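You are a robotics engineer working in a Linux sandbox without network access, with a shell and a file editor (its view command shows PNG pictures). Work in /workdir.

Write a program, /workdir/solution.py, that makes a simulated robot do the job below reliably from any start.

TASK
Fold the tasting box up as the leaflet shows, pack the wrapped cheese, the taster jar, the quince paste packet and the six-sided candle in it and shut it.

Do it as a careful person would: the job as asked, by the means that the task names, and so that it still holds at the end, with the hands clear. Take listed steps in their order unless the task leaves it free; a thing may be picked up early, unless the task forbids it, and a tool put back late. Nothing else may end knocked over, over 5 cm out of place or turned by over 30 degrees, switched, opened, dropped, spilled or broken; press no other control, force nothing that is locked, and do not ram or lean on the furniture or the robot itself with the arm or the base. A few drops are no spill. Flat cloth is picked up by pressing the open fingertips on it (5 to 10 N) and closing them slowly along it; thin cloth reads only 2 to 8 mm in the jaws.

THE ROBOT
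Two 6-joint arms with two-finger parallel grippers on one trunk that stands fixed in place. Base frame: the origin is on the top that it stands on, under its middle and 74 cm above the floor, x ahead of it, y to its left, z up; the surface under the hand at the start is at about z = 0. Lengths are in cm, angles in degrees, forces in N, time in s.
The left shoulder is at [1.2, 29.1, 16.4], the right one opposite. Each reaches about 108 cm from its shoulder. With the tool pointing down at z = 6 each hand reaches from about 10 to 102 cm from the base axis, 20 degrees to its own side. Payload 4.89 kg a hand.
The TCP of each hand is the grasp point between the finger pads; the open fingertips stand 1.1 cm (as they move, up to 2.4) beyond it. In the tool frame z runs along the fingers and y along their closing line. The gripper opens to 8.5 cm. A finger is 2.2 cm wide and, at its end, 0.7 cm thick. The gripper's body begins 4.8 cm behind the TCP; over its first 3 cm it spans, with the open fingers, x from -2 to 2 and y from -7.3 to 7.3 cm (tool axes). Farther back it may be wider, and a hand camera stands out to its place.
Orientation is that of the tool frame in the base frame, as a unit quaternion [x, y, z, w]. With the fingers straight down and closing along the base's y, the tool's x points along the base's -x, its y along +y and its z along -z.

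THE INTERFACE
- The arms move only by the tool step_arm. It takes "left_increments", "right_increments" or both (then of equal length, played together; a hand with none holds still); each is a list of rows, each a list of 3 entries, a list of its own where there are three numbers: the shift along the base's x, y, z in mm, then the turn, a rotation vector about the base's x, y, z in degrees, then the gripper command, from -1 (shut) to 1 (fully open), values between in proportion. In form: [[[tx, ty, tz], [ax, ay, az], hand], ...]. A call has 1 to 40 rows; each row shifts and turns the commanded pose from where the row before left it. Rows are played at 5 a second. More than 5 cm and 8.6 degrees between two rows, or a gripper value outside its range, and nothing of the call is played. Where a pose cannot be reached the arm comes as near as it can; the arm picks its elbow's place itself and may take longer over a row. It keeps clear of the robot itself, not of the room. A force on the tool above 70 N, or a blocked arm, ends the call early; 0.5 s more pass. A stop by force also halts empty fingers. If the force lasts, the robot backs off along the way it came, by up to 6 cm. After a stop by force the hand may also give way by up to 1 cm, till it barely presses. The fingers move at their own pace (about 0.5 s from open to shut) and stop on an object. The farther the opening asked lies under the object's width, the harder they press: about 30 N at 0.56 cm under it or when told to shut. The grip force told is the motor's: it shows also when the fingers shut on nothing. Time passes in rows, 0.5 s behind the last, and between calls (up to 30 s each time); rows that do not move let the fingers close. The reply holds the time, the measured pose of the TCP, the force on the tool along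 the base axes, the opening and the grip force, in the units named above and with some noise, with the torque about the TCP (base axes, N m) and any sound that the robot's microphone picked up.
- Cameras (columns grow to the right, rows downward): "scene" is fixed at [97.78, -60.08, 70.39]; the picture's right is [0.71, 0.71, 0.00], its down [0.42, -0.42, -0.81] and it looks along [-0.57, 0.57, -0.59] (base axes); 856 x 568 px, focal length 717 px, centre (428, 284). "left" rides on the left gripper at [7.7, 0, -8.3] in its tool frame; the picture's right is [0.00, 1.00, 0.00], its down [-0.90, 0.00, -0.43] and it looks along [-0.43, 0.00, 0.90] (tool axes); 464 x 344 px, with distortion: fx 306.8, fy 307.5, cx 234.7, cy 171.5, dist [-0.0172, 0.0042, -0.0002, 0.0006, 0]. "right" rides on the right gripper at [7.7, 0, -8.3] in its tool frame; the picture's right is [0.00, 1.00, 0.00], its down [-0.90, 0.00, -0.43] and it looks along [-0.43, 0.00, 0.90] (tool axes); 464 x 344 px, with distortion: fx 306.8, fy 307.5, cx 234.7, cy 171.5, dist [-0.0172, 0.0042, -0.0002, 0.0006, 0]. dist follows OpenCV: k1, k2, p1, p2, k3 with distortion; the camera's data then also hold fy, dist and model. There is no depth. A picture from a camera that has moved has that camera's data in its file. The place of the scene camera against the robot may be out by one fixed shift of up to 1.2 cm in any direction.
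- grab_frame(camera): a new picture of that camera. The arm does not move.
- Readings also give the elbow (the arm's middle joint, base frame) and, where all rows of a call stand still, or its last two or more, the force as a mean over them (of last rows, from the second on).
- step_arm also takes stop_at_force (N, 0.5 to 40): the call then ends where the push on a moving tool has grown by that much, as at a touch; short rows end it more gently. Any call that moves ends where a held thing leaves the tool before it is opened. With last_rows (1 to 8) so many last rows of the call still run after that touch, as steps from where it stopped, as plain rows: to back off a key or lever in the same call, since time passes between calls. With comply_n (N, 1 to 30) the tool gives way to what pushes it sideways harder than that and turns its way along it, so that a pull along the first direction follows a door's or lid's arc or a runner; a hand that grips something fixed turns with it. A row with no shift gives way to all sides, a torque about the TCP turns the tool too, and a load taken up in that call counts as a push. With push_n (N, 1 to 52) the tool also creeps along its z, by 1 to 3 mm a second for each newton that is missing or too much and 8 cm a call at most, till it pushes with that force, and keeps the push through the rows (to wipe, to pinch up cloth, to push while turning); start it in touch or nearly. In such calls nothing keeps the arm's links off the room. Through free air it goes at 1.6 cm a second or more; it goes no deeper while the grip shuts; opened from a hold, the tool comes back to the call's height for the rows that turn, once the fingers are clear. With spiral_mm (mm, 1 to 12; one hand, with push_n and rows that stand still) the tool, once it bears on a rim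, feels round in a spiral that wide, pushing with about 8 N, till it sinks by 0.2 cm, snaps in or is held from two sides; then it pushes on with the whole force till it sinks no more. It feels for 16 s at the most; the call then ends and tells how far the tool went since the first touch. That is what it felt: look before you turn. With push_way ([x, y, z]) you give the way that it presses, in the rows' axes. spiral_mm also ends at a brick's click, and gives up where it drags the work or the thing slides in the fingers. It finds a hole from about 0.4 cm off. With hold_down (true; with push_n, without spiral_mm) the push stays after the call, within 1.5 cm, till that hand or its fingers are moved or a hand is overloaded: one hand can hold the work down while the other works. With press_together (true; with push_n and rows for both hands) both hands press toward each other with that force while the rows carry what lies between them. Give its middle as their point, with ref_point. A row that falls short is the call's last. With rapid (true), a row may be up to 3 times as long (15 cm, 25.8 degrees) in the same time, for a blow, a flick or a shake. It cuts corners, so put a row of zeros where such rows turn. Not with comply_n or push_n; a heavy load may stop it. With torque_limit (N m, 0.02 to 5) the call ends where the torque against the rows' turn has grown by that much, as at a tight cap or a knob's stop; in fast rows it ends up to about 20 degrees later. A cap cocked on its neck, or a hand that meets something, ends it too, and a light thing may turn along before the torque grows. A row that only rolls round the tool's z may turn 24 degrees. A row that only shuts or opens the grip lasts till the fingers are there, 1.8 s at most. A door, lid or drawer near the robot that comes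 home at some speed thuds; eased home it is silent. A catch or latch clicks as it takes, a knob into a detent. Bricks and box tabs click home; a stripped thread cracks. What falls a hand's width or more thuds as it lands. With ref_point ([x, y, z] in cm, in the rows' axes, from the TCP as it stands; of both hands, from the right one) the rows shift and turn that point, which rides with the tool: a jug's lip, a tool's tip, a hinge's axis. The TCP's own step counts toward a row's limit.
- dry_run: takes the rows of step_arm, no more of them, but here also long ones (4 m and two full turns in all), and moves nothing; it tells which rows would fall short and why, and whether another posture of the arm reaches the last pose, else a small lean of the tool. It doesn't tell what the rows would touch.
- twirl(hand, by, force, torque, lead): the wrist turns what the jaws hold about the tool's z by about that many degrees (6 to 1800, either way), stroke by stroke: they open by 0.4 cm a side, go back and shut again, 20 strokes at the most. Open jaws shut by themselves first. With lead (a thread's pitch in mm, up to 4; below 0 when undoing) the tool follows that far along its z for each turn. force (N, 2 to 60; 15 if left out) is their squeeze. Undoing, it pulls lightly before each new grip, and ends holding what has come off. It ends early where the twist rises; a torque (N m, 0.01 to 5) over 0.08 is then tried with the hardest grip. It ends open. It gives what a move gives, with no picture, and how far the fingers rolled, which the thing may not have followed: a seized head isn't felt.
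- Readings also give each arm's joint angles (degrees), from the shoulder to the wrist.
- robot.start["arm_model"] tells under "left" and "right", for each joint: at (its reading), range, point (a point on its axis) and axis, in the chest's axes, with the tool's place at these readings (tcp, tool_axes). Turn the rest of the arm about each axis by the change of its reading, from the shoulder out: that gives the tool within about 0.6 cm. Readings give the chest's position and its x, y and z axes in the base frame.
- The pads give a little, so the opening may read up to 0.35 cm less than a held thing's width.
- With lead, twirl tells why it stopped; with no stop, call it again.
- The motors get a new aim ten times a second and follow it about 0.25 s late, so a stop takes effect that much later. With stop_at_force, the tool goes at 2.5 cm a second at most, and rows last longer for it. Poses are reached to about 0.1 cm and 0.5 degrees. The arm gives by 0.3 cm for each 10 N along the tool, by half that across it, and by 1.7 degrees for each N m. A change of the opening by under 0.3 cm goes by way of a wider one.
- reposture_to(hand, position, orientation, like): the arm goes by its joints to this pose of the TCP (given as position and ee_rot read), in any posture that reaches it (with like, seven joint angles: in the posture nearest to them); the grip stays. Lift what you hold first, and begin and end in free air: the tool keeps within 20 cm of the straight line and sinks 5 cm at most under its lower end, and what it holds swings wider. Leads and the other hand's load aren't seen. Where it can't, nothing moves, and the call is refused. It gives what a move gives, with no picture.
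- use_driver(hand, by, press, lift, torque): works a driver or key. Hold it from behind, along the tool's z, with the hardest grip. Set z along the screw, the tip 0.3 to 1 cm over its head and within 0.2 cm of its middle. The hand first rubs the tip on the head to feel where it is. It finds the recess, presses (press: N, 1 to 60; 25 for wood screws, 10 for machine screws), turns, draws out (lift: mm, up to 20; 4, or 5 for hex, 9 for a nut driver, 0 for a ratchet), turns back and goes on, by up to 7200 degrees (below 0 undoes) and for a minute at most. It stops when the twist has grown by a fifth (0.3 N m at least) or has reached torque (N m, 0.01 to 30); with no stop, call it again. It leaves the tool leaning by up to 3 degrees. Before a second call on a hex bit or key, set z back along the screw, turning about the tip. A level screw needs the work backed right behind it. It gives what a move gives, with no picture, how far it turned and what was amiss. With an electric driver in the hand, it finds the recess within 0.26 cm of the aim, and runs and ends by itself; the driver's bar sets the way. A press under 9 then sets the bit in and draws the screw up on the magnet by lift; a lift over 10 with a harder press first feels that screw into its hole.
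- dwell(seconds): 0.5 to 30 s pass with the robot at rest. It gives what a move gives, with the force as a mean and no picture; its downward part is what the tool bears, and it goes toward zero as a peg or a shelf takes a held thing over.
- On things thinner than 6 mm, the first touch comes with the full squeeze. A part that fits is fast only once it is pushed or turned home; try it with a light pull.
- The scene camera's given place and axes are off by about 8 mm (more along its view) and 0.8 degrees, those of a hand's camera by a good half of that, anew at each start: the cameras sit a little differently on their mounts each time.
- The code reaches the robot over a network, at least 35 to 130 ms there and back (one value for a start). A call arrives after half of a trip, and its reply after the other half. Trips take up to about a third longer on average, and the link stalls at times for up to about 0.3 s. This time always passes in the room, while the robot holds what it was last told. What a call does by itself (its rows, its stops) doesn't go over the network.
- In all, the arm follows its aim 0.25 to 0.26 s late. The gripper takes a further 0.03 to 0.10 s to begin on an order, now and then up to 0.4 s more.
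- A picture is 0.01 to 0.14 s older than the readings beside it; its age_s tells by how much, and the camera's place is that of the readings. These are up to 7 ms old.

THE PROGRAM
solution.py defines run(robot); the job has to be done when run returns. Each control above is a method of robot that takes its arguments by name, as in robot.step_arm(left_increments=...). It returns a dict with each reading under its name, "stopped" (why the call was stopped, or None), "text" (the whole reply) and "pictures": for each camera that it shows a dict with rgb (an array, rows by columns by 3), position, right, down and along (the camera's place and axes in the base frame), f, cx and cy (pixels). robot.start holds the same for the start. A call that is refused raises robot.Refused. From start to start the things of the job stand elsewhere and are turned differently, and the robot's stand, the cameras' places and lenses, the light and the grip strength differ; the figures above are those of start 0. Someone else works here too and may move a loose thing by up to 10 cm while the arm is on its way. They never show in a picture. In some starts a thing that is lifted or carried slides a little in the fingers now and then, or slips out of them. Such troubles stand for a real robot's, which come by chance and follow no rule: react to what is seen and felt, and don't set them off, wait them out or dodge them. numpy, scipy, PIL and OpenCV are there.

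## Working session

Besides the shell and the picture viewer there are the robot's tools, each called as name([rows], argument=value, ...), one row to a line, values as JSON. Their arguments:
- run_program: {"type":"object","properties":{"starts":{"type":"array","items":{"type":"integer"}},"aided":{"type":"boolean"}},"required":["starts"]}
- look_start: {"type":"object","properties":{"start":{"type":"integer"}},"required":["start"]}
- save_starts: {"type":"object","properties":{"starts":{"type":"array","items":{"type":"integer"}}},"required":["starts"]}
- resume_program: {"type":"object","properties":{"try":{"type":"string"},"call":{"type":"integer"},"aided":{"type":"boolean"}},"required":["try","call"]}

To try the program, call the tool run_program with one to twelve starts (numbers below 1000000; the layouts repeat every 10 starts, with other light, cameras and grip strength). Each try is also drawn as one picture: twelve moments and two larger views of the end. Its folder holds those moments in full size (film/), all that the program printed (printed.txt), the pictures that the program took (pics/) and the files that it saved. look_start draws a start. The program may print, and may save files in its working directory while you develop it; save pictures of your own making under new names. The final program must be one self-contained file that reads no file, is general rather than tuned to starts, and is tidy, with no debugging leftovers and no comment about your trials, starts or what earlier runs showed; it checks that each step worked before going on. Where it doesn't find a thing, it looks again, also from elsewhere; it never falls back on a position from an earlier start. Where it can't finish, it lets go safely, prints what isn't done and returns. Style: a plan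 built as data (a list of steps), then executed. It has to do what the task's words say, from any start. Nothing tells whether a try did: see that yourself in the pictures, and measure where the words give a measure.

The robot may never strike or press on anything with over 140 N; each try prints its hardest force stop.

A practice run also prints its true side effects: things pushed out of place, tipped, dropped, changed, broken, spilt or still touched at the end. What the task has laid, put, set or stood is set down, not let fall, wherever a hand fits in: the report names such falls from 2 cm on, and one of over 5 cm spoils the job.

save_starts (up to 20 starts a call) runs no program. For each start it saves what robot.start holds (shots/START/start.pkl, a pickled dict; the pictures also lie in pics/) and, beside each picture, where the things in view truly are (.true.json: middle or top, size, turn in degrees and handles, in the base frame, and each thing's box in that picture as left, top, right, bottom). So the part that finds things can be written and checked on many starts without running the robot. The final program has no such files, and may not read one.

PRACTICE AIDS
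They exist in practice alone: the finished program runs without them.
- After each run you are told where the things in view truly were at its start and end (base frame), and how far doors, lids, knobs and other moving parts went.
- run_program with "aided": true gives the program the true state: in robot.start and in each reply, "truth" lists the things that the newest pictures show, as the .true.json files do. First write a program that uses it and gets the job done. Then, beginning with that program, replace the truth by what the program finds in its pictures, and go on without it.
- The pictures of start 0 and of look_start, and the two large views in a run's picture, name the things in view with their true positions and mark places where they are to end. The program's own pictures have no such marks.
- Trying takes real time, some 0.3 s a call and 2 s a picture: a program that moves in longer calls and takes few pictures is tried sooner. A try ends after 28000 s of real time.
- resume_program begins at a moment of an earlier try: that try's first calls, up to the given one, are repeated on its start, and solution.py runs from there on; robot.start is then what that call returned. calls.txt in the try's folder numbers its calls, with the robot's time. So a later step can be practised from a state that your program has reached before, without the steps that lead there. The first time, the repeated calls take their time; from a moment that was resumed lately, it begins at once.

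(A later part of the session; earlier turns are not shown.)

View /workdir/runs/058_start109/film.png

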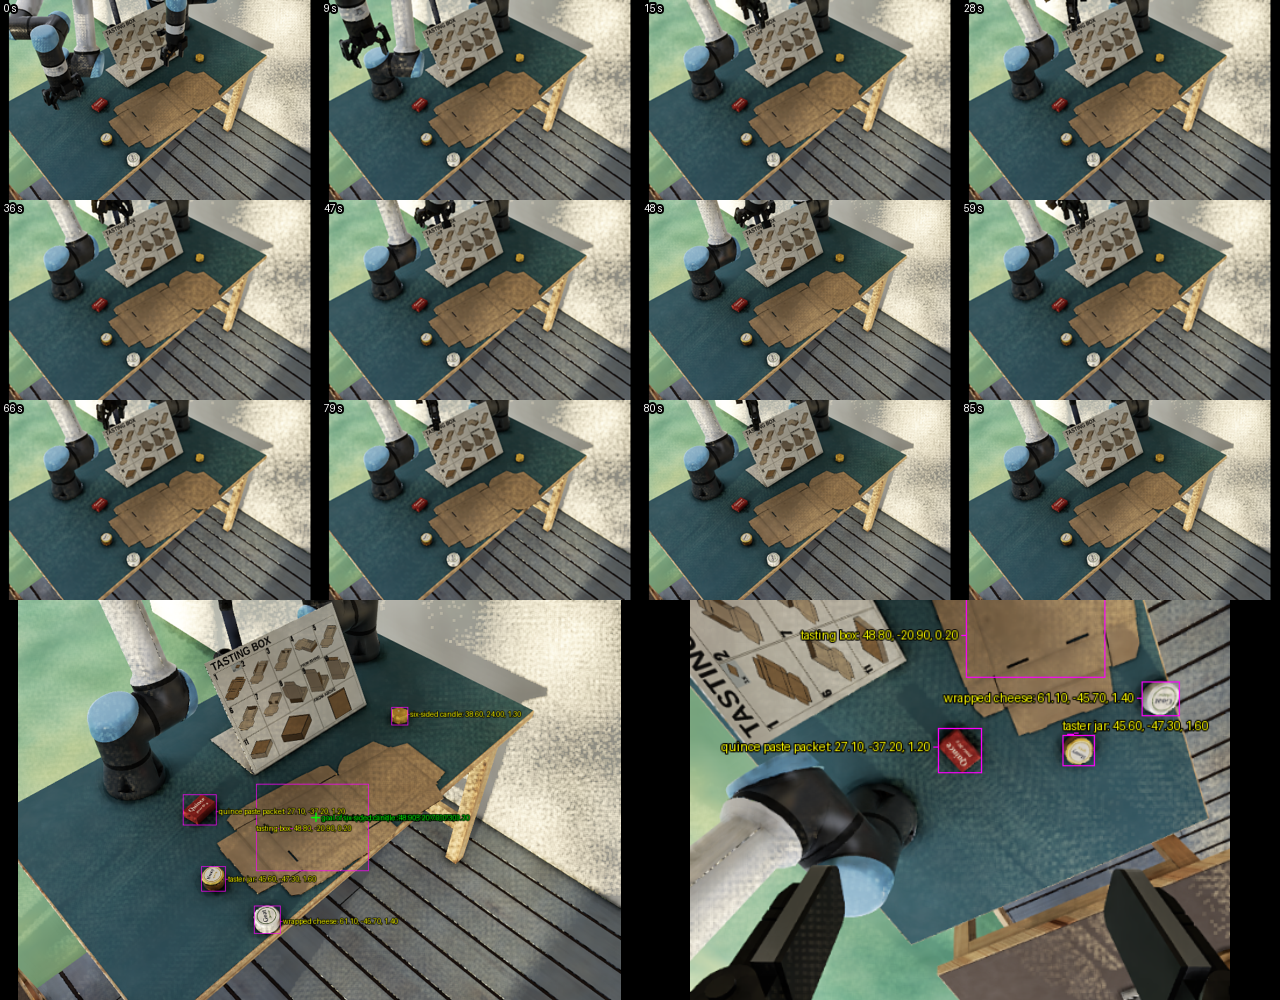

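View /workdir/runs/058_start108/film.png

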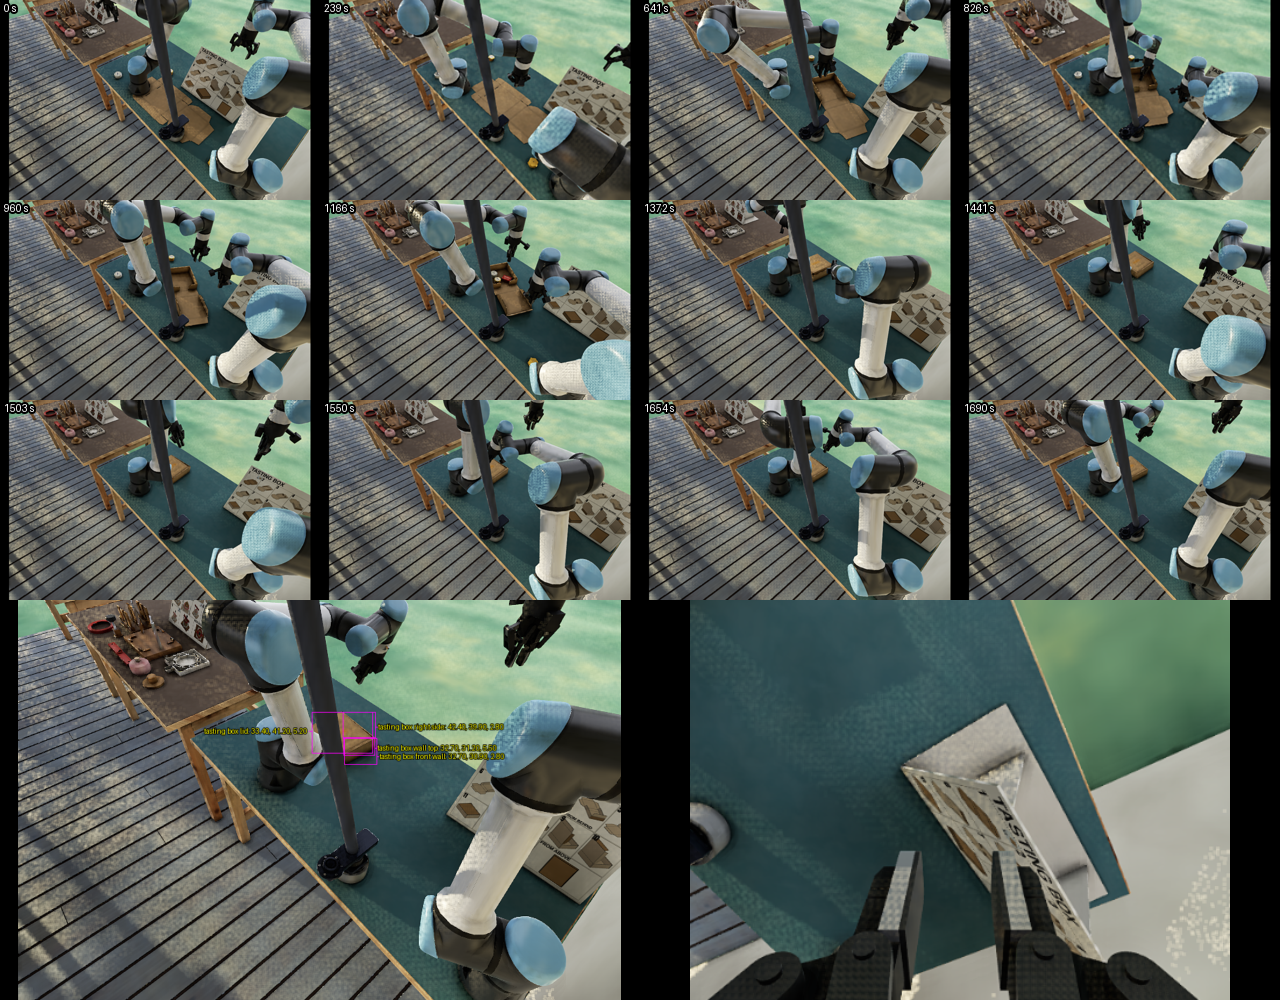

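```bash
cd /workdir && cat src/d_sight.py
```

```text
# ---------------------------------------------------------------- seeing

CAMERAS = (*HANDS, 'scene')


def ramp(value, low, high):
    return np.clip((value - low) / (high - low), 0, 1)


def tints(rgb):
    """Red against green and green against blue, free of brightness."""
    log = np.log(rgb + 6)
    return log[..., 0] - log[..., 1], log[..., 1] - log[..., 2]


def like_card(rgb):
    a, b = tints(rgb)
    return ramp(a, .03, .11) * ramp(a, .62, .48) * ramp(b, .1, .2) * ramp(b, .85, .65)


def like_table(rgb):
    a, b = tints(rgb)
    return ramp(a, -.14, -.24) * ramp(b, .22, .14) * ramp(b, -.3, -.2)


def like_background(rgb):
    a, b = tints(rgb)
    return ramp(a + np.minimum(b, 0), -.04, -.14)


def like_paper(rgb):
    a, b = tints(rgb)
    return ramp(a, -.14, -.06) * ramp(a, .2, .12) * ramp(b, -.14, -.05) * ramp(b, .32, .2) * ramp(rgb[..., 1], 45, 70)


def like_red(rgb):
    a, b = tints(rgb)
    return ramp(a - b, .1, .35) * ramp(a, .15, .3)


def like_yellow(rgb):
    a, b = tints(rgb)
    return ramp(a, -.12, -.02) * ramp(b, .2, .35) * ramp(b - 1.5 * a, .08, .26) * ramp(rgb[..., 0], 45, 85)


def like_thing(rgb):
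    return 1 - like_background(rgb)


LOOKS = {'white': like_paper, 'red': like_red, 'yellow': like_yellow}


class View:
    """A picture, its camera and the robot's own parts that hide something in it."""

    def __init__(self, camera, picture, poses, fixes):
        self.camera, self.fixes = camera, fixes
        self.rgb = picture['rgb'].astype(np.float32)
        self.position = np.array(picture['position'], float)
        self.axes = np.column_stack([picture[name] for name in ('right', 'down', 'along')])
        self.focal = np.array([picture['f'], picture.get('fy', picture['f'])])
        self.centre = np.array([picture['cx'], picture['cy']])
        self.dist = picture.get('dist', np.zeros(5))
        coarse = np.dstack(np.meshgrid(*(np.arange(2, n + 2, 4) for n in self.rgb.shape[1::-1])))
        self.rays = np.dstack([(coarse - self.centre) / self.focal, np.ones(coarse.shape[:2])]) @ self.axes.T
        self.depth = first_hit(self.position, self.rays, robot_balls(poses, camera))

    @property
    def eye(self):
        return self.position + self.axes @ self.fixes[self.camera][:3]

    def project(self, points):
        """Pixels of points, and whether they lie in the picture."""
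        axes = self.axes @ Rotation.from_rotvec(self.fixes[self.camera][3:], degrees=True).as_matrix()
        d = (points - self.eye) @ axes
        x, y = np.clip(np.moveaxis(d[..., :2] / np.maximum(d[..., 2:], .1), -1, 0), -1.5, 1.5)
        k1, k2, p1, p2, k3 = self.dist
        r = x * x + y * y
        s = 1 + r * (k1 + r * (k2 + r * k3))
        pixels = self.centre + self.focal * np.stack([x * s + 2 * p1 * x * y + p2 * (r + 2 * x * x),
                                                      y * s + 2 * p2 * x * y + p1 * (r + 2 * y * y)], -1)
        return pixels, (d[..., 2] > 3) & ((pixels > 4) & (pixels < np.array(self.rgb.shape[1::-1]) - 5)).all(-1)

    def colours(self, pixels):
        return np.stack([map_coordinates(self.rgb[..., c], [pixels[..., 1], pixels[..., 0]], order=1, mode='nearest')
                         for c in range(3)], -1)

    def shows(self, points):
        """Pixels of points, and whether nothing of the robot is in the way."""
        pixels, seen = self.project(points)
        column, row = (pixels[seen] // 4).astype(int).T
        seen[seen] = self.depth[row, column] > np.linalg.norm(points[seen] - self.eye, axis=-1)
        return pixels, seen


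def robot_balls(poses, camera):
    """The balls (x, y, z, radius) of the robot that may be in a camera's way."""
    parts = [MAST]
    for hand, pose in poses.items():
        some = np.column_stack([arm_balls(hand, [pose])[0], RADII])
        parts.append(np.vstack([some[LINKS], some[-8:]]) if hand == camera else some)
    return np.vstack(parts)


def first_hit(eye, rays, parts):
    """How far each ray goes from the eye before it meets one of the balls."""
    middles = parts[:, :3] - eye
    along = rays / np.linalg.norm(rays, axis=-1, keepdims=True) @ middles.T
    hit = (dot(middles, middles) - along ** 2 < (parts[:, 3] + .2) ** 2) & (along > 0)
    return np.where(hit, along, np.inf).min(-1)


def border(outline, spacing=.7):
    """Points along a convex outline, each with its outward normal."""
    outline, found = np.asarray(outline, float), []
    for a, b in zip(outline, np.roll(outline, -1, 0)):
        normal = unit([b[1] - a[1], a[0] - b[0]])
        normal *= np.sign(normal @ (a - outline.mean(0)))
        n = max(1, round(np.linalg.norm(b - a) / spacing))
        found += [[*(a + (b - a) * (k + .5) / n), 0, *normal, 0] for k in range(n)]
    return np.array(found)


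BORDERS = [border(panel.outline) for panel in PANELS.values()]
EDGE_PANEL = np.repeat(np.arange(len(PANELS)), [len(some) for some in BORDERS])
EDGE_POINT, EDGE_NORMAL = np.split(np.vstack(BORDERS), 2, 1)
EDGE_POINT[(EDGE_POINT[:, 1] < -20.7) & (np.abs(np.abs(EDGE_POINT[:, 0]) - 5) < 1.7), 1] -= .28      # the tabs
BLOOM = .45                                 # pixels by which bright card spreads over the dark table


def carried(frames, panels, points):
    """Points of the flat blank, each taken along by its panel."""
    R, t = (np.array([frames[name][i] for name in PANELS])[panels] for i in (0, 1))
    return (R @ points[..., None])[..., 0] + t


def silhouette(frames, eye):
    """The box's outline as an eye sees it: panels, points of the blank, and points just outside of them."""
    at = carried(frames, EDGE_PANEL, EDGE_POINT)
    up, out = (carried(frames, EDGE_PANEL, EDGE_POINT + d) - at for d in (UP, EDGE_NORMAL))
    ray = at + up * CARD / 2 - eye
    upper = (dot(up, ray) < 0) != (dot(out, ray) < 0)
    at = at + up * CARD * upper[:, None]
    away = np.cross(np.cross(up, out), ray)
    away *= np.sign(dot(away, out + up * np.where(upper, 1, -1)[:, None]))[:, None]
    away /= np.linalg.norm(away, axis=1, keepdims=True)
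    free = np.ones(len(at), bool)
    for name, edge in zip(PANELS, BORDERS):
        R, t = frames[name]
        origin, rays = (eye - t) @ R, (at + .2 * away - eye) @ R
        hit = origin + rays * ((CARD / 2 - origin[2]) / rays[:, 2:])
        free &= (hit @ edge[:, 3:].T - dot(edge[:, :3], edge[:, 3:])).max(1) > .12
    return EDGE_PANEL[free], (EDGE_POINT + UP * CARD * upper[:, None])[free], (at + away / 2)[free]


def find_edges(view, frames, reach):
    """Where the picture has the box's outline, looking `reach` cm to both sides of the expected one."""
    panels, points, beside = silhouette(frames, view.eye)
    at = carried(frames, panels, points)
    pixels, seen = view.shows(at)
    panels, points, at, beside, pixels = (a[seen] for a in (panels, points, at, beside, pixels))
    normals = view.project(beside)[0] - pixels
    scale = 2 * np.linalg.norm(normals, axis=1, keepdims=True)
    normals *= 2 / scale
    far = int(np.clip(reach * scale.max(initial=0), 2, 40))
    s = np.arange(-far - 4, far + 5)
    colours = view.colours(pixels[:, None] + s[:, None] * normals[:, None])
    card, back, s = like_card(colours), like_background(colours), s[4:-4]
    fit = np.minimum(card[:, :-8] + card[:, 1:-7] + card[:, 2:-6], back[:, 6:-2] + back[:, 7:-1] + back[:, 8:]) / 3
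    step = colours[:, 3:-5, 0] - colours[:, 5:-3, 0]
    fit = (fit > .6) * (np.abs(s) <= reach * scale + 2) * np.maximum(step, 0) / (1 + np.abs(s) / (reach * scale + 2))
    found, pixels = fit.max(1) > 6, pixels + s[fit.argmax(1), None] * normals
    colours = view.colours(pixels[:, None] + np.arange(-3.5, 3.6, .5)[:, None] * normals[:, None])
    warmth = colours @ [1, -.6, -.2]
    inner, outer = warmth[:, :3].mean(1, keepdims=True), warmth[:, -3:].mean(1, keepdims=True)
    offset = ((warmth[:, 3:-3] - outer) / np.maximum(inner - outer, 1)).sum(1) / 2 - 2.25
    found &= np.abs(offset) < 1.5
    pixels = pixels + (offset[:, None] - BLOOM) * normals
    return [a[found] for a in (panels, points, pixels, normals, scale[:, 0])], len(found)


Fit = namedtuple('Fit', 'place angles doubt share count')
MOUNT_ERROR = {'left': [.3] * 3 + [.35] * 3, 'right': [.3] * 3 + [.35] * 3, 'scene': [.6] * 3 + [.6] * 3}


def fit_box(views, place, angles, loose, reaches=(1.2, .6, .3), cameras=()):
    """Fits the box's place, the `loose` angles (name: spread) and the `cameras`' mounts to the outline in views."""
    fixes = views[0].fixes
    prior = np.concatenate([place, [angles.get(name, 0) for name in loose], np.zeros(6 * len(cameras))])
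    spread = np.concatenate([[3, 3, 10], list(loose.values())] + [MOUNT_ERROR[name] for name in cameras])
    x = np.concatenate([prior[:3 + len(loose)]] + [fixes[name] for name in cameras])

    def frames_of(x):
        fixes.update(zip(cameras, x[3 + len(loose):].reshape(-1, 6)))
        return panel_frames(x[:3], {**angles, **dict(zip(loose, x[3:]))})

    def misses(x):
        frames = frames_of(x)
        return np.concatenate([dot(view.project(carried(frames, panels, points))[0] - pixels, normals)
                               / np.hypot(1, .06 * scale) for view, (panels, points, pixels, normals, scale) in edges])

    for reach in reaches:
        edges, expected = zip(*(find_edges(view, frames_of(x), reach) for view in views))
        edges = list(zip(views, edges))
        for width in (1 + 5 * reach, .5 + 3 * reach, .5 + reach):
            miss = misses(x)
            slope = np.column_stack([(misses(x + d) - miss) / .01 for d in .01 * np.eye(len(x))])
            weighed = slope.T / (1 + (miss / width) ** 2) ** 2 / 3
            spreads = np.linalg.inv(weighed @ slope + np.diag(spread ** -2.))
            x = x - spreads @ (weighed @ miss + (x - prior) / spread ** 2)
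    good = int((np.abs(misses(x)) < 1.5).sum())
    doubt = np.sqrt(np.diag(spreads))
    return Fit(x[:3], {**angles, **dict(zip(loose, x[3:]))}, dict(zip(['x', 'y', 'yaw', *loose], doubt)),
               good / max(1, sum(expected)), good)


def in_sight(views, place, angles, name):
    """Whether the robot hides neither a panel nor the place where it would lie unfolded."""
    own = EDGE_PANEL == list(PANELS).index(name)
    edges = [carried(panel_frames(place, state), EDGE_PANEL, EDGE_POINT)[own]
             for state in (angles, {**angles, name: 0})]
    return all(any(view.shows(points)[1].mean() > .7 for view in views) for points in edges)


def card_evidence(view, inside):
    """The picture at a quarter of its size: 1 for card over the table, -1 for bare table, else 0."""
    rgb = cv2.resize(view.rgb, view.depth.shape[::-1], interpolation=cv2.INTER_AREA)
    ground = view.position - view.rays * view.position[2] / np.minimum(view.rays[..., 2:], -.01)
    return (like_card(rgb) * (inside(ground) > 1.5) - like_table(rgb)) * np.isinf(view.depth)


def search_box(views, inside, place, angles, loose, unsure, wide):
    """Shifts the box and bends its `loose` panels till they cover the card in the views.

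    The `unsure` panels may stand at any angle; a `wide` search begins from several places.
    """
    evidence = [card_evidence(view, inside) for view in views]
    prior = np.array([*place, *(angles.get(name, 0) for name in loose)], float)
    spread = np.array([3 + 9 * wide] * 2 + [10] + [40 if name in unsure else size for name, size in loose.items()])
    least = np.array([-65 if 'ear' in name else -8 for name in loose])
    cuts, axes = np.cumsum([len(some) for some in BORDERS])[:-1], np.diag([1, 1, 2] + [5] * len(loose))

    def merit(x):
        frames = panel_frames(x[:3], {**angles, **dict(zip(loose, x[3:]))})
        points, total = carried(frames, EDGE_PANEL, EDGE_POINT + UP * CARD / 2), 0
        for view, chart in zip(views, evidence):
            mask = np.zeros(chart.shape, np.uint8)
            for outline in np.split(np.int32(view.project(points)[0] * 4 - 6), cuts):
                cv2.fillPoly(mask, [outline], 1, shift=4)
            total += chart[mask > 0].sum()
        astray = np.maximum(least - x[3:], 0).sum() + np.maximum(x[3:] - 115, 0).sum()
        return total - 8 * (((x - prior) / spread) ** 2).sum() - 200 * astray

    def climb(x):
        best = merit(x)
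        for size in (4, 2, 1, .5):
            moves = [sign * size * axis for axis in axes for sign in (1, -1)]
            moves += [k * axes[3 + list(loose).index(name)] for name in unsure for k in range(-27, 16, 3) if size > 1]
            for _ in range(6):
                before = best
                for move in moves:
                    if (tried := merit(x + move)) > best:
                        best, x = tried, x + move
                if best == before:
                    break
        return best, list(x)

    flat = prior * [1, 1, 1, *(name not in unsure for name in loose)]
    shifts = [np.array([x, y, 0]) @ axes[:3] for x, y in product(range(-24, 25, 6), repeat=2) if wide]
    starts = [start for x in (prior, flat) for start in sorted((x + shift for shift in shifts), key=merit)[-2:]]
    x = np.array(max(map(climb, [prior, *starts]))[1])
    return x[:3], {**angles, **dict(zip(loose, x[3:]))}


def plan_view(views, like, z, xs, ys):
    """A level plane as the views show it: 1 where it looks alike, -1 where not, 0 where it is not seen."""
    points = np.dstack([*np.meshgrid(xs, ys, indexing='ij'), np.full((len(xs), len(ys)), z)])
    total, weight = np.zeros(points.shape[:2]), np.full(points.shape[:2], .02)
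    for view in views:
        pixels, seen = view.shows(points)
        near = (50 / np.linalg.norm(points[seen] - view.eye, axis=-1)) ** 2
        total[seen] += near * (2 * like(view.colours(pixels[seen])) - 1)
        weight[seen] += near
    return total / weight


def match(views, pattern, area, cell, yaws, allowed):
    """The best place in an area (x0, x1, y0, y1) for a pattern: layers of look, height, points and weight."""
    half = int(max(np.linalg.norm(points, axis=1).max() for _, _, points, _ in pattern) / cell) + 2
    xs, ys = (np.arange(a - half * cell, b + (half + 1) * cell, cell) for a, b in (area[:2], area[2:]))
    planes = {key: plan_view(views, *key, xs, ys) for key in {layer[:2] for layer in pattern}}
    spots = np.dstack(np.meshgrid(xs[half:-half], ys[half:-half], indexing='ij'))
    barred = 9 * ~allowed(spots)
    best = -np.inf, None
    for yaw in yaws:
        score = 0
        for like, z, points, weight in pattern:
            kernel = np.zeros((2 * half + 1,) * 2)
            cells = np.rint(points @ turn(yaw)[:2, :2].T / cell).astype(int) + half
            np.add.at(kernel, tuple(cells.T), weight / len(points))
            score = score + cv2.filter2D(planes[like, z], -1, kernel)[half:-half, half:-half]
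        score = score - barred
        if score.max() > best[0]:
            best = score.max(), np.array([*spots[score >= score.max()][0], yaw])
    return best


def band(outlines, low, high, cell):
    """Points that lie from `low` to `high` outside of some convex outlines (under 0: inside)."""
    corners = np.vstack(outlines)
    points = np.dstack(np.meshgrid(*(np.arange(a - high, b + high, cell) for a, b in
                                     zip(corners.min(0), corners.max(0))))).reshape(-1, 2)
    edges = [border(outline, 99) for outline in outlines]
    out = np.min([(points @ e[:, 3:5].T - dot(e[:, :3], e[:, 3:])).max(1) for e in edges], 0)
    return points[(out >= low) & (out <= high)]


def box_pattern(angles):
    lying = [corners[:, :2] for corners in panel_corners(angles).values() if corners[:, 2].max() < 2.5]
    return [(like_card, .2, band(lying, -99, .1, 1), .6), (like_card, .2, band(lying, .6, 3.5, 1), -.4)]


def leaflet_pattern():
    half, across = BOARD_WIDTH / 2, np.arange(-20.5, 21)
    pattern = [(like_table, 0, np.array([(x, BOARD_EDGE[1] - y) for x in across for y in (1, 2)]), .15)]
    for up in (1, 8, 15, 22, 28.5):
        _, y, z = BOARD_EDGE + BOARD_UP * up
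        pattern += [(like_paper, z, np.array([(x, y) for x in across]), .11),
                    (like_paper, z, np.array([(s * (half + x), y) for s in (1, -1) for x in (1, 2, 3)]), -.04)]
    _, y, z = BOARD_EDGE + BOARD_UP * (BOARD_LENGTH + 2)
    return pattern + [(like_paper, z, np.array([(x, y) for x in across]), -.1)]


def thing_pattern(thing, cell, shape=1.):
    """The colours of a thing's top and, with the weight `shape`, its outline against the table."""
    outline, middle, rim = [thing.outline], LOOKS[thing.middle], LOOKS[thing.rim]
    return [(like_thing, thing.height / 2, band(outline, -9, -.1, cell), .3 * shape),
            (like_thing, thing.height / 2, band(outline, .2, 1.1, cell), -.4 * shape),
            (middle, thing.height, band(outline, -9, -1, cell), .35),
            (rim, thing.height - .3, band(outline, -.45, -.05, cell), .35),
            (rim, thing.height * .7, band(outline, .3, 1.1, cell), -.3)]


def best_run(values):
    """The stretch of some values that has the largest sum."""
    sums = np.cumsum(values)
    high = (sums - np.minimum.accumulate(sums)).argmax()
    return slice(sums[:high + 1].argmin() + 1, high + 1)


def find_table(views):
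    """The table's top as the rectangle that holds the most of its colour: its place and half sizes."""
    line = np.arange(-220, 221) / 2
    seen, found = plan_view(views, like_table, 0, line, line), []
    for yaw in np.arange(-45, 45, .5):
        chart = cv2.warpAffine(np.maximum(seen, seen / 4), cv2.getRotationMatrix2D((220, 220), -yaw, 1), seen.shape)
        rows = best_run(np.maximum(chart, 0).sum(1) - 20)
        for _ in range(2):
            columns = best_run(chart[rows].sum(0))
            rows = best_run(chart[:, columns].sum(1))
        ends = line[[[run.start, run.stop - 1] for run in (rows, columns)]]
        found.append((chart[rows, columns].sum(), yaw, ends))
    _, yaw, ends = max(found)
    return np.array([*turn(yaw)[:2, :2] @ ends.mean(1), yaw]), np.ptp(ends, axis=1) / 2 + .7
```

```bash
cd /workdir && cat src/g_job.py
```

```text
# ---------------------------------------------------------------- doing the job

SPREADS = {'base': 4, 'back wall': 10, 'lid': 8, 'flap': 8}        # how far resting angles may be off; others: 3
ROUND = (90, 0), (20, 0), (-50, 0), (-125, 0), (-175, 0), (-165, 28)
SECOND_ROUND = (-150, 0), (-90, 0), (-15, 0), (55, 0), (120, 0)
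ANY = {}                                                           # no panel has to stand at any angle
DRAG = .68                                                         # the blank follows a fingertip on it by this share


class Job:
    """The robot at work: looking, getting about, and what the steps have in common."""

    def __init__(self, robot):
        self.robot, self.arms, self.room = robot, Arms(robot), Room()
        self.fixes = {camera: np.zeros(6) for camera in CAMERAS}
        self.in_touch = set()

    # ---- getting about

    def balls_of(self, hand):
        return arm_balls(hand, [self.arms.pose(hand)])[0]

    def clear_at(self, hand, poses, second=None):
        """How clear an arm would be at some poses of all that is known, and of the second arm's balls."""
        B, clear = self.room.clear_at(hand, poses, self.room.slabs(self.room.things, box=True))
        return clear if second is None else np.fmin(clear, apart(B, second))

    def travel(self, hand, goal):
        """Takes a hand to a pose through free air; tells whether there was a way."""
        for _ in range(3):
            start = self.arms.pose(hand)
            if np.linalg.norm(start.p - goal.p) < .4 and np.linalg.norm(start.R - goal.R) < .03:
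                break
            for room in (2.2, 1., .2):
                path = self.room.route(hand, start, goal, self.balls_of(other(hand)), max(start.w, goal.w), room)
                if path is not None:
                    break
            else:
                return False
            q = np.vstack([np.linspace(a, b, 2 + int(np.abs(b - a).max() / 6))[1:] for a, b in zip(path, path[1:])])
            with suppress(OutOfReach):
                self.arms.go(hand, *(Pose(p, R, goal.w) for p, R in zip(*tool_at(hand, q))), speed=4.5, still=2)
            self.arms.settle(hand)
        if self.arms.aim[hand].w != goal.w:
            self.arms.shift(hand, 0, goal.w, still=2)
        return np.linalg.norm(self.arms.pose(hand).p - goal.p) < .4

    def make_way(self, hand, poses, swept=()):
        """Moves an arm aside, if need be, so that the other hand can go to some poses and sweep some slabs."""
        q = np.array([joints(other(hand), pose.p, pose.R) for pose in (self.arms.pose(other(hand)), *poses)])
        q = q[np.isfinite(q).all(1)]
        q = np.vstack([q[:1], *(np.linspace(a, b, 6)[1:] for a, b in zip(q, q[1:]))])
        wanted = balls(other(hand), q, np.full(len(q), OPEN))
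        here = self.balls_of(hand)
        if apart(wanted, here).min() > 4 and (slab_gap(here, swept) - RADII)[2:].min() > 2:
            return
        now = joints(hand, *self.arms.pose(hand)[:2])
        q = np.array([(a, b, c, b + c, 90, np.clip(now[5], -150, 150))
                      for a, b, c in product(range(-135, 136, 15), range(-45, 16, 15), (70, 90, 110, 125))])
        B, clear = self.room.clearance(hand, q, np.full(len(q), OPEN), [*self.room.slabs(box=True), *swept])
        between = apart(B[:, None], wanted).min(1)
        cost = (np.linalg.norm((q - now)[:, :3], axis=1) - 8 * np.minimum(between, 14) - 40 * np.minimum(between, 2)
                + 999 * ((clear < 3) | (B[:, -1, 2] < 22)))
        tries = q[np.argsort(cost)[[0, 1, 3, 7, 15]]]
        if not any(self.travel(hand, Pose(*tool_at(hand, goal), self.arms.aim[hand].w)) for goal in tries):
            raise NoWay(f'the {hand} arm cannot make way')

    def bring(self, goals, stay=None):
        """Takes hands to poses in free air; an arm that is in the way moves aside, unless it has to stay."""
        left = dict(goals)
        for _ in range(3):
            for hand in [*left, *left]:
                if hand in left and self.travel(hand, left[hand]):
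                    del left[hand]
            if not left:
                return
            hand = next(iter(left))
            if other(hand) == stay:
                break
            self.make_way(other(hand), [moved(left[hand], 8 * UP), left[hand]])
            left = {hand: goals[hand], **goals}
        raise NoWay('there is no way for the arms')

    def get_to(self, hand, pose, *later, swept=()):
        """Takes one hand to a pose, with the other arm out of the way of that and of some later ones, if it can."""
        with suppress(NoWay):
            self.make_way(other(hand), [pose, *later], swept)
            self.bring({hand: pose})
            return True
        return False

    def clearest(self, hand, poses, second=None):
        """The first of some poses that is well clear."""
        return poses[np.minimum(self.clear_at(hand, poses, second), 2.4).argmax()]

    def above(self, hand, pose, heights, second=None):
        return self.clearest(hand, [moved(pose, height * UP) for height in heights], second)

    def go(self, hand, *way, **options):
        """Moves along poses of the box's frame."""
        return self.arms.go(hand, *(placed(self.room.place, pose) for pose in way), **options)

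    def tip(self, hand):
        pose = self.arms.pose(hand)
        return take(self.room.place, pose.p + tip_length(pose.w) * pose.R[:, 2])

    def force(self, hand):
        return self.arms.force(hand) @ turn(self.room.place[2])

    def let_go(self, *hands):
        """Lifts hands off the box, and on to where their cameras overlook it."""
        for hand in hands:
            if hand in self.in_touch:
                self.arms.back_off(hand, 7 * UP)
                self.in_touch.remove(hand)
            self.arms.settle(hand)
            self.travel(hand, self.above(hand, self.arms.aim[hand], (10, 6, 3, 0), self.balls_of(other(hand))))

    def retreat(self):
        """After trouble: sets down what is held, opens the fingers a little and draws them back along themselves."""
        for hand in HANDS:
            pose, grips = self.arms.pose(hand), self.arms.last[hand + '_grasp_force'] > 5
            if hand not in self.in_touch and pose.p[2] < 32:
                self.arms.settle(hand)
                if grips and pose.w > 3:
                    self.arms.go(hand, moved(self.arms.aim[hand], -pose.p[2] * UP), speed=.5, still=0, stop_at_force=4)
                self.arms.shift(hand, 0, min(OPEN, pose.w + 1.5) if pose.w > .15 else None, still=2)
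                self.arms.back_off(hand, -6 * pose.R[:, 2])
        self.let_go(*HANDS)

    # ---- looking

    def look(self, *cameras):
        poses = {hand: self.arms.pose(hand) for hand in HANDS}
        return [View(camera, self.robot.grab_frame(camera=camera)['pictures'][camera], poses, self.fixes)
                for camera in cameras]

    def look_at(self, hand, point, azimuth, height=31):
        """A view of a point by a hand's camera, as near as can be from the side of an azimuth."""
        hows = np.array(list(product((0, 20, 35), range(-180, 180, 20), range(-120, 121, 20))))
        poses = [leaning(point + 11 * heading(azimuth + side) + height * (UP + sind(lean) * heading(azimuth + towards)),
                         lean, azimuth + towards, side - towards, OPEN) for lean, towards, side in hows]
        cost = 3 * hows[:, 0] + np.abs(hows[:, 2]) + 999 * (self.clear_at(hand, poses) < 3)
        for i in np.argsort(cost)[:31:10]:
            if cost[i] < 999 and self.get_to(hand, poses[i]):
                return self.look(hand)
        return []

    def look_round(self, looks=ROUND):
        """Views from high up, with the hands turned to each of some azimuths and raised towards it."""
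        views = []
        for azimuth, raised in looks:
            ahead = {hand: heading(azimuth) * MIRROR[hand] for hand in HANDS}
            axes = {hand: tool(way * sind(raised) - UP * cosd(raised), -way) for hand, way in ahead.items()}
            self.bring({hand: Pose([34, 27, 45] * MIRROR[hand], axes[hand], OPEN) for hand in HANDS})
            views += self.look(*HANDS)
        return views + self.look('scene')

    def search(self, views, pattern, cell, yaws, near=None, within=13, taken=()):
        """The score and place of a pattern, near a place or anywhere on the table, but not at places that are taken."""
        def allowed(spots):
            off = level_distance(spots[..., None, :], barred) - barred[:, 2]
            return (self.room.inside(spots) > -1) & (off > 1.5).all(-1)

        barred = np.vstack([FEET, *((x, y, 2.5) for x, y, _ in taken)])
        middle, half = self.room.table
        middle, half = (middle, np.abs(turn(middle[2])[:2, :2]) @ half) if near is None else (near, within)
        area = np.column_stack([middle[:2] - half, middle[:2] + half]).ravel()
        return match(views, pattern, area, cell, yaws, allowed)

    def find_leaflet(self, views):
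        score, place = self.search(views, leaflet_pattern(), 1, range(0, 360, 4))
        if score > .3:
            self.room.set_leaflet(self.search(views, leaflet_pattern(), .5, place[2] + np.arange(-6, 7), place, 3)[1])
        return score > .3

    def find_thing(self, name, views, near=None):
        """Looks for a thing away from the other ones; tells whether it was found."""
        thing, room = THINGS[name], self.room
        others = [place for known, place in {**room.things, **room.packed_places()}.items() if known != name]
        place = self.search(views, thing_pattern(thing, .25), .5, np.arange(0, thing.period, 15), near, 13, others)[1]
        yaws = place[2] + np.arange(-12, 13, 3) * (thing.period > 15)
        place = self.search(views, thing_pattern(thing, .1), .1, yaws, place, 1)[1]
        found = self.search(views, thing_pattern(thing, .1, 0), .1, place[2:], place, .2)[0] > .56
        if found:
            room.things[name] = place
        return found

    def survey(self):
        """Finds the table and all on it, and sets the cameras' mounts right by the blank's outline."""
        room = self.room
        views = self.look('scene')
        self.arms.play({hand: [self.above(hand, pose, np.array([45, 40, 35]) - pose.p[2])]
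                        for hand, pose in self.arms.aim.items()})
        for looks in (ROUND, SECOND_ROUND):
            views += self.look_round(looks)
            room.set_table(*find_table(views))
            score, place = self.search(views, box_pattern({}), 1, range(-180, 180, 4))
            if score < .5:
                continue
            room.place = fit_box(views, place, {}, {}, (2, 1, .5, .3), CAMERAS).place
            if all([self.find_leaflet(views), *(self.find_thing(name, views) for name in THINGS)]):
                break
        if room.place is None:
            raise Trouble('the box was not found')
        for hand, (y, side) in product(HANDS, ((-8, 80), (22, -80))):
            point = put(room.place, y * Y)
            home = SHOULDER * MIRROR[hand] - point
            views += self.look_at(hand, point, np.degrees(np.arctan2(home[1], home[0])) + side)
        room.place = fit_box(views, room.place, {}, {}, (1, .5, .3, .3), CAMERAS).place

    def measure(self, views, unsure):
        """Fits the box's place and angles to some views; tells whether they show enough of it."""
        room = self.room
        names = [*room.angles, *unsure] + ['base'] * ('back wall' in room.angles)
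        loose = {name: SPREADS.get(name, 3) for name in names if name in unsure or name not in room.locked}
        angles, fits = {**room.angles, **room.locked}, []
        for wide in (False, True):
            fit = fit_box(views, *search_box(views, room.inside, room.place, angles, loose, unsure, wide), loose)
            if fit.share > .25 and fit.count > 30 and max(fit.doubt['x'], fit.doubt['y'], fit.doubt['yaw'] / 4) < .15:
                fits.append(fit)
            if fits and fit.share > .4:
                break
        if fits:
            room.place, room.angles = max(fits, key=lambda fit: fit.share)[:2]
        return bool(fits)

    def locate(self, accepts=ANY, near=None):
        """Finds the box's place and angles anew.

        Free hands look from elsewhere if too little is seen, or if a panel is hidden or not at an accepted angle.
        """
        room, views, found = self.room, self.look(*CAMERAS), False
        for hand, azimuth in [(None, 0), *product([hand for hand in HANDS if not self.in_touch], (90, 270))]:
            if hand:
                middle = np.vstack(outlines([room.angles], accepts or PANELS)).mean(0) * [1, 1, 0]
                views += self.look_at(hand, put(room.place, middle), azimuth)
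            found = self.measure(views, list(accepts)) or found
            shown = all(in_sight(views, room.place, room.angles, name) for name in accepts)
            if found and shown and room.within(accepts):
                break
        if not found:
            raise Trouble('the box cannot be seen well enough')
        if near is not None and np.abs((self.room.place - near) * [1, 1, .4]).max() > 1.5:
            raise Trouble('the box has moved')

    # ---- what the steps have in common

    def take_up(self, choice):
        """Brings the hands near to where a step begins and finds the box from there."""
        place, hand, second = self.room.place, choice.hand, other(choice.hand)
        way = [placed(place, pose) for pose in choice.ways[0]]
        if choice.helps[0]:
            seat = placed(place, choice.helps[0][0])
            seats = [moved(seat, height * UP) for height in ((8, 6, 4, 2) if seat.p[2] < 9 else (0, 3))]
        else:
            self.make_way(second, way)
            seat, seats = self.arms.pose(second), [self.arms.pose(second)]
        poses = [moved(way[0], height * UP) for height in range(0, 13, 2)]
        seated, *hovering = arm_balls(second, [seat, *seats])
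        clear = np.minimum(np.minimum(self.clear_at(second, seats)[:, None], self.clear_at(hand, poses, seated)),
                           [self.clear_at(hand, poses, some) for some in hovering])
        own = self.clear_at(hand, poses)
        merit = np.minimum(clear, 2.4) + .01 * np.arange(len(poses))
        i, j = best_index(np.where(np.minimum.accumulate(own) >= min(own[0], .3), merit, -99))
        goals = {second: seats[i], hand: poses[j]}
        self.bring(goals)
        self.locate(near=place)
        self.bring(goals)

    def hold_down(self, hand, seat):
        """Presses a hand on the card and leaves it pressing."""
        self.go(hand, moved(seat, 1.4 * UP))
        if not self.arms.touch(hand, -2.5 * UP):
            raise Trouble('the holding hand felt no card')
        self.in_touch.add(hand)
        self.arms.press(hand, -UP, 48, hold_down=True, comply_n=2)

    def feel_table(self, hand, pose):
        """The height to ask of fingertips, now just over a pose, so that they brush the table."""
        self.arms.touch(hand, placed(self.room.place, moved(pose, -.4 * UP)).p - self.arms.aim[hand].p)
< truncated lines 284-285 >
...:
            self.go(hand, pose, still=3)
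            floor = -self.tip(hand)[2]
        return floor

    def skim(self, hand, pose, inward):
        """Comes up to the card's edge, which a pose just touches, clear of the table: fingertips would judder on it."""
        way = [moved(pose, up * UP - out * inward) for out, up in ((.7, .17), (.1, .17), (.1, .08), (.1, 0))]
        self.go(hand, *way, speed=.3)

    def bear_on(self, hand, pose, inward, load):
        """Presses fingers on the card's edge, which a pose just touches; gives how far past it they aim."""
        depth = load / 35
        for _ in range(7):
            self.go(hand, moved(pose, depth * inward), speed=CREEP, still=3)
            lack = load + self.force(hand) @ inward
            if -.17 * load < lack < .1 * load:
                return depth
            depth += min(.3, (lack + .5) / 30)
        raise Trouble("the fingers did not get a purchase on the card's edge")

    # ---- moving the box and the things

    def drag(self, hand, grip, place, move, what, lift=0.):
        """Pinches an upright edge of something at a place and makes a move with it."""
        self.arms.go(hand, placed(place, grip), speed=1.5)
        self.arms.shift(hand, 0, 0, still=4)
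        if not .1 < self.arms.width(hand) < 1:
            raise Trouble(f'the fingers missed {what}')
        way = [placed(place + t * move, moved(grip, lift * UP, 0)) for t in steps(0, 1, .04)]
        self.arms.go(hand, *way, moved(way[-1], -lift * UP), speed=1, still=2)
        self.arms.shift(hand, 0, grip.w, still=2)

    def stroke(self, goal):
        """Slides the box towards a goal: by a side wall, or by a fingertip on it while it is flat."""
        room = self.room
        walls = [side for side in (RIGHT, LEFT) if room.angles.get(f'{SIDE_NAME[side]} side', 0) > 70]
        move = goal - room.place
        if walls:
            grips = [leaning((side * 9.3, y, 3.4), lean, *how, 2.4) for lean in (0, 20, 38) for side in walls
                     for y in (0, -5, 5) for how in product((90, 270), (0, 180))]
            ways = [[moved(grip, up * UP) for up in (0, 4, 8, 12)] for grip in grips]
            grips = [way[0] for way in sparing(ways, [room.angles])]
        else:
            grips = [leaning((0, y, CARD), lean, *how) for lean in (5, 22, 40) for y in (0, 5)
                     for how in product(range(0, 360, 45), range(0, 360, 90))]
            move = move * [1, 1, 0] * min(1 / DRAG, 14 / np.linalg.norm(move[:2]))
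        hand, grip, part = room.best_stroke(grips, room.place, move, box_slabs(NOWHERE, room.angles), room.slabs())
        place, move = room.place, part * move
        later = [placed(place + t * move, moved(grip, up * UP)) for t in (0, .5, 1) for up in (0, 12)]
        swept = tall_ones(slab for t in steps(0, 1, .1) for slab in box_slabs(place + t * move, room.angles))
        if not part or not self.get_to(hand, self.above(hand, placed(place, grip), (14, 10, 7)), *later, swept=swept):
            raise Trouble('no hand can slide the box')
        self.locate(near=place)
        self.bring({hand: placed(room.place, moved(grip, 7 * UP))})
        if walls:
            self.drag(hand, grip, room.place, move, 'the side wall')
        else:
            self.go(hand, moved(grip, 1.4 * UP))
            self.arms.touch(hand, -2.5 * UP)
            self.arms.press(hand, -UP, 12)
            self.arms.shift(hand, move, speed=.8, push_n=12, push_way=[0, 0, -1])
        room.place = room.place + move * (1 if walls else DRAG)
        self.in_touch.add(hand)
        self.let_go(hand)
        self.locate()

    def slide(self, goal):
        """Sets aside the things that are in the way and slides the box to a goal."""
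        room = self.room
        for name in compress(list(room.things), room.in_the_way(goal[None])[0]):
            self.park(name, goal)
        for _ in range(7):
            left = (goal - room.place) * [1, 1, .4 if room.angles else 0]
            if np.abs(left).max() < .8:
                break
            self.stroke(goal)

    def move_leaflet(self, goal):
        """Carries the leaflet by its top edge, just over the table."""
        room = self.room
        for _ in range(6):
            middle = put(room.leaflet, 14 * UP - 4 * Y)
            self.find_leaflet(self.look(*CAMERAS) + self.look_at(hand_near(middle), middle, room.leaflet[2] - 90))
            place = room.leaflet
            if np.abs((goal - place) * [1, 1, .2]).max() < 2.5:
                return
            hand, grip, part, lift = room.leaflet_stroke(goal)
            move = part * (goal - place)
            later = [placed(place + t * move, grip) for t in (0, .5, 1)]
            swept = [slab for t in steps(0, 1, .1) for up in (0, lift) for slab in leaflet_slabs(place + t * move, up)]
            if not part or not self.get_to(hand, placed(place, moved(grip, 7 * UP)), *later, swept=swept):
                break
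            try:
                self.drag(hand, grip, place, move, 'the leaflet', lift)
                self.arms.back_off(hand, 7 * UP)
                room.set_leaflet(place + move)
            except Trouble as trouble:
                print(trouble)
                self.retreat()
        raise Trouble('the leaflet cannot be moved')

    def make_room(self, works):
        """Moves the leaflet aside so that something works; tells whether there was such a place for it."""
        room = self.room
        goal = room.leaflet_aside(works)
        if goal is not None:
            room.leaflet_home = room.leaflet if room.leaflet_home is None else room.leaflet_home
            self.move_leaflet(goal)
        return goal is not None

    def room_for(self, step, angles):
        """Moves the leaflet aside if that gives the box a place for a step; tells whether it did."""
        room = self.room
        with room.supposing(GONE):
            places, need = room.good_places(step, angles)
        places, box = room.random.permutation(places)[:300], Footprint(outlines([angles]))

        def works():
            return (box.free(room.place, places, room.fixed_circles()) & room.suits(step, places, need)).any()

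        return len(places) > 0 and self.make_room(works)

    def reach_for(self, name, goals, grips):
        """Brings a hand over a thing and sees it from there; gives the hand, its grip, the thing's place and a goal."""
        room, period, sure = self.room, THINGS[name].period, False
        for _ in range(4):
            for hand, grip, start, goal in room.carries(name, goals, grips)[:5]:
                wide = placed(start, moved(grip, w=OPEN))
                overs = [moved(wide, height * unit(UP - slant * wide.R[:, 2]))
                         for slant, height in product((3, 1, 0), (15, 12, 10))]
                if self.get_to(hand, self.clearest(hand, overs),
                               *(placed(place, moved(grip, up * UP)) for place in (start, goal) for up in (0, 12))):
                    break
            else:
                return None
            seen = self.find_thing(name, self.look(hand), start) or sure
            if not seen:
                self.seek(name)
            sure = level_distance(room.things[name], start) < 1.5
            if seen and sure:
                spin = (room.things[name][2] - start[2] + period / 2) % period - period / 2
                return hand, grip, np.array([*room.things[name][:2], start[2] + spin]), goal
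        raise Trouble(f'the {name} does not stay put')

    def carry(self, name, goals, grips):
        """Takes a thing to one of some goals; tells whether a hand could reach both."""
        room, arms = self.room, self.arms
        found = self.reach_for(name, goals, grips)
        if not found:
            return False
        hand, grip, place, goal = found
        wide, tight = moved(grip, w=min(OPEN, grip.w + 2)), moved(grip, w=grip.w - 1)
        arms.go(hand, placed(place, moved(wide, 6 * UP)))
        if arms.go(hand, placed(place, wide), speed=.5, stop_at_force=6):
            raise Trouble(f'the fingers came down on something by the {name}')
        arms.go(hand, placed(place, tight), still=4)
        del room.things[name]
        try:
            self.check_held(hand, name, grip.w)
            arms.shift(hand, 8 * UP)
            self.check_held(hand, name, grip.w)
            arrived = self.travel(hand, placed(goal, moved(tight, 8 * UP)))
            self.check_held(hand, name, grip.w)
            if not arrived or not self.set_down(hand, goal, tight):
                self.bring({hand: placed(place, moved(tight, 8 * UP))})
                self.set_down(hand, place, tight)
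            else:
                place = goal
            arms.shift(hand, 0, grip.w + 1, still=3)
            arms.back_off(hand, 8 * UP)
        finally:
            room.things[name] = place
        return place is goal

    def set_down(self, hand, place, grip):
        """Lowers a held thing till it touches; tells whether it got down to the table or the tray's floor."""
        if self.arms.go(hand, placed(place, moved(grip, 1.8 * UP)), speed=.5, still=0, stop_at_force=5):
            return False
        self.arms.touch(hand, -2.5 * UP)
        return True

    def check_held(self, hand, name, width):
        if abs(self.arms.width(hand) - width) > .75:
            raise Trouble(f'the {name} is not in the fingers')

    def seek(self, name):
        """Looks for a thing that is not where it was, from farther and farther off."""
        room = self.room
        near = room.things.get(name)
        if near is not None:
            views = self.look_at(hand_near(near), near * [1, 1, 0], 180, 36) + self.look('scene')
            if self.find_thing(name, views, near):
                return
        if not self.find_thing(name, self.look_round()):
            raise Trouble(f'the {name} was not found')

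    def park(self, name, goal, hands=HANDS):
        """Sets a thing down out of the box's way, where one of some hands can take it again upright."""
        room, grips = self.room, all_grasps(name)

        def works():
            goals = room.free_places(name, goal, hands)
            return len(goals) and room.carries(name, goals, grips)

        if not (works() or self.make_room(works)) or not self.carry(name, room.free_places(name, goal, hands), grips):
            raise Trouble(f'the {name} cannot be moved to a better place')

    def pack(self, name, slots):
        """Takes a thing to one of some places in the tray, if need be by way of the table, and sees that it is in."""
        room, upright = self.room, [grasp(name, roll=roll) for roll in (0, 180)]
        if name not in room.things:
            self.seek(name)
        goals = np.array([[*put(room.place, slot * [1, 1, 0])[:2], room.place[2] + slot[2]] for slot in slots])
        if not self.carry(name, goals, upright):
            poses = [placed(goal, upright[0]) for goal in goals]
            hands = [hand for hand in HANDS if room.clear_at(hand, poses, room.slabs())[1].max() > TIGHT]
            self.park(name, room.place, hands)
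            if not self.carry(name, goals, upright):
                raise Trouble(f'no hand can pack the {name}')
        hand = min(HANDS, key=lambda hand: np.linalg.norm(self.arms.pose(hand).p - goals[0] * [1, 1, 0]))
        self.let_go(hand)
        if not self.find_thing(name, self.look(hand), goals[0]):
            self.seek(name)
        spot = take(room.place, room.things[name] * [1, 1, 0])
        if np.abs(spot).max() < 7:
            room.packed[name] = spot
            del room.things[name]

    def arrange(self, coming):
        """The way to do the next step; the box is slid and things are put aside if they have to be."""
        room, step, slides = self.room, coming[0], 0
        for later in coming[1:]:
            if later.needs is step and not room.failures and len(room.good_places(later, later.before)[0]) < 3:
                self.room_for(later, later.before)
        for _ in range(10):
            loose = [name for name in room.things if name != getattr(step, 'thing', None)]
            choice, bare = room.choose(step, loose), room.choose(step, [])
            afresh = not slides and room.failures in (2, 4) and room.angles.get('lid', 0) < 60
            if afresh or not slides and (not bare or bare.score < ROOMY) or not bare and slides < 3:
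                slides += 1
                goal = room.better_place(coming, 4 * afresh)
                if goal is not None:
                    self.slide(goal)
                elif not bare and self.room_for(step, room.angles):
                    slides = 0
            elif choice:
                return choice
            elif bare and loose:
                self.park(min(loose, key=lambda name: (room.choose(step, [name]) or (0,))[0]), room.place)
        raise Trouble('there is no room for it')

    def do(self, coming):
        """Does the first of the coming steps and checks it; tells whether it came off in a few tries."""
        step, known = coming[0], True
        for self.room.failures in range(7):
            try:
                if not known:
                    self.retreat()
                    self.locate(step.accepts)
                if self.room.failures and step.needs and not step.needs.done(self.room):
                    step.needs.do(self, self.arrange([step.needs, *coming]))
                    self.locate(step.needs.accepts)
                step.do(self, self.arrange(coming))
                self.locate(step.accepts)
                if step.done(self.room):
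                    return True
                print(f'{step.name}: it did not stay')
                known = True
            except Trouble as trouble:
                print(f'{step.name}: {trouble}')
                known = False
        return False

    def put_leaflet_back(self):
        """Returns the leaflet to where it stood, if it was moved aside."""
        room = self.room
        for room.failures in range(3):
            try:
                if room.leaflet_home is not None:
                    self.move_leaflet(room.leaflet_home)
                    room.leaflet_home = None
            except Trouble as trouble:
                print(f'put the leaflet back: {trouble}')
                self.retreat()


def run(robot):
    angles = {}
    for step in PLAN:
        step.prepare(angles)
        angles = step.after
    job, coming = Job(robot), list(PLAN)
    try:
        job.survey()
        while coming and job.do(coming):
            del coming[0]
        if not coming:
            job.put_leaflet_back()
    except (Trouble, robot.Refused) as trouble:
        print(trouble)
    undone = [step.name for step in coming] + ['put the leaflet back'] * (job.room.leaflet_home is not None)
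    if undone:
        with suppress(Trouble, robot.Refused):
            job.retreat()
        print('Not done: ' + '; '.join(undone))
```

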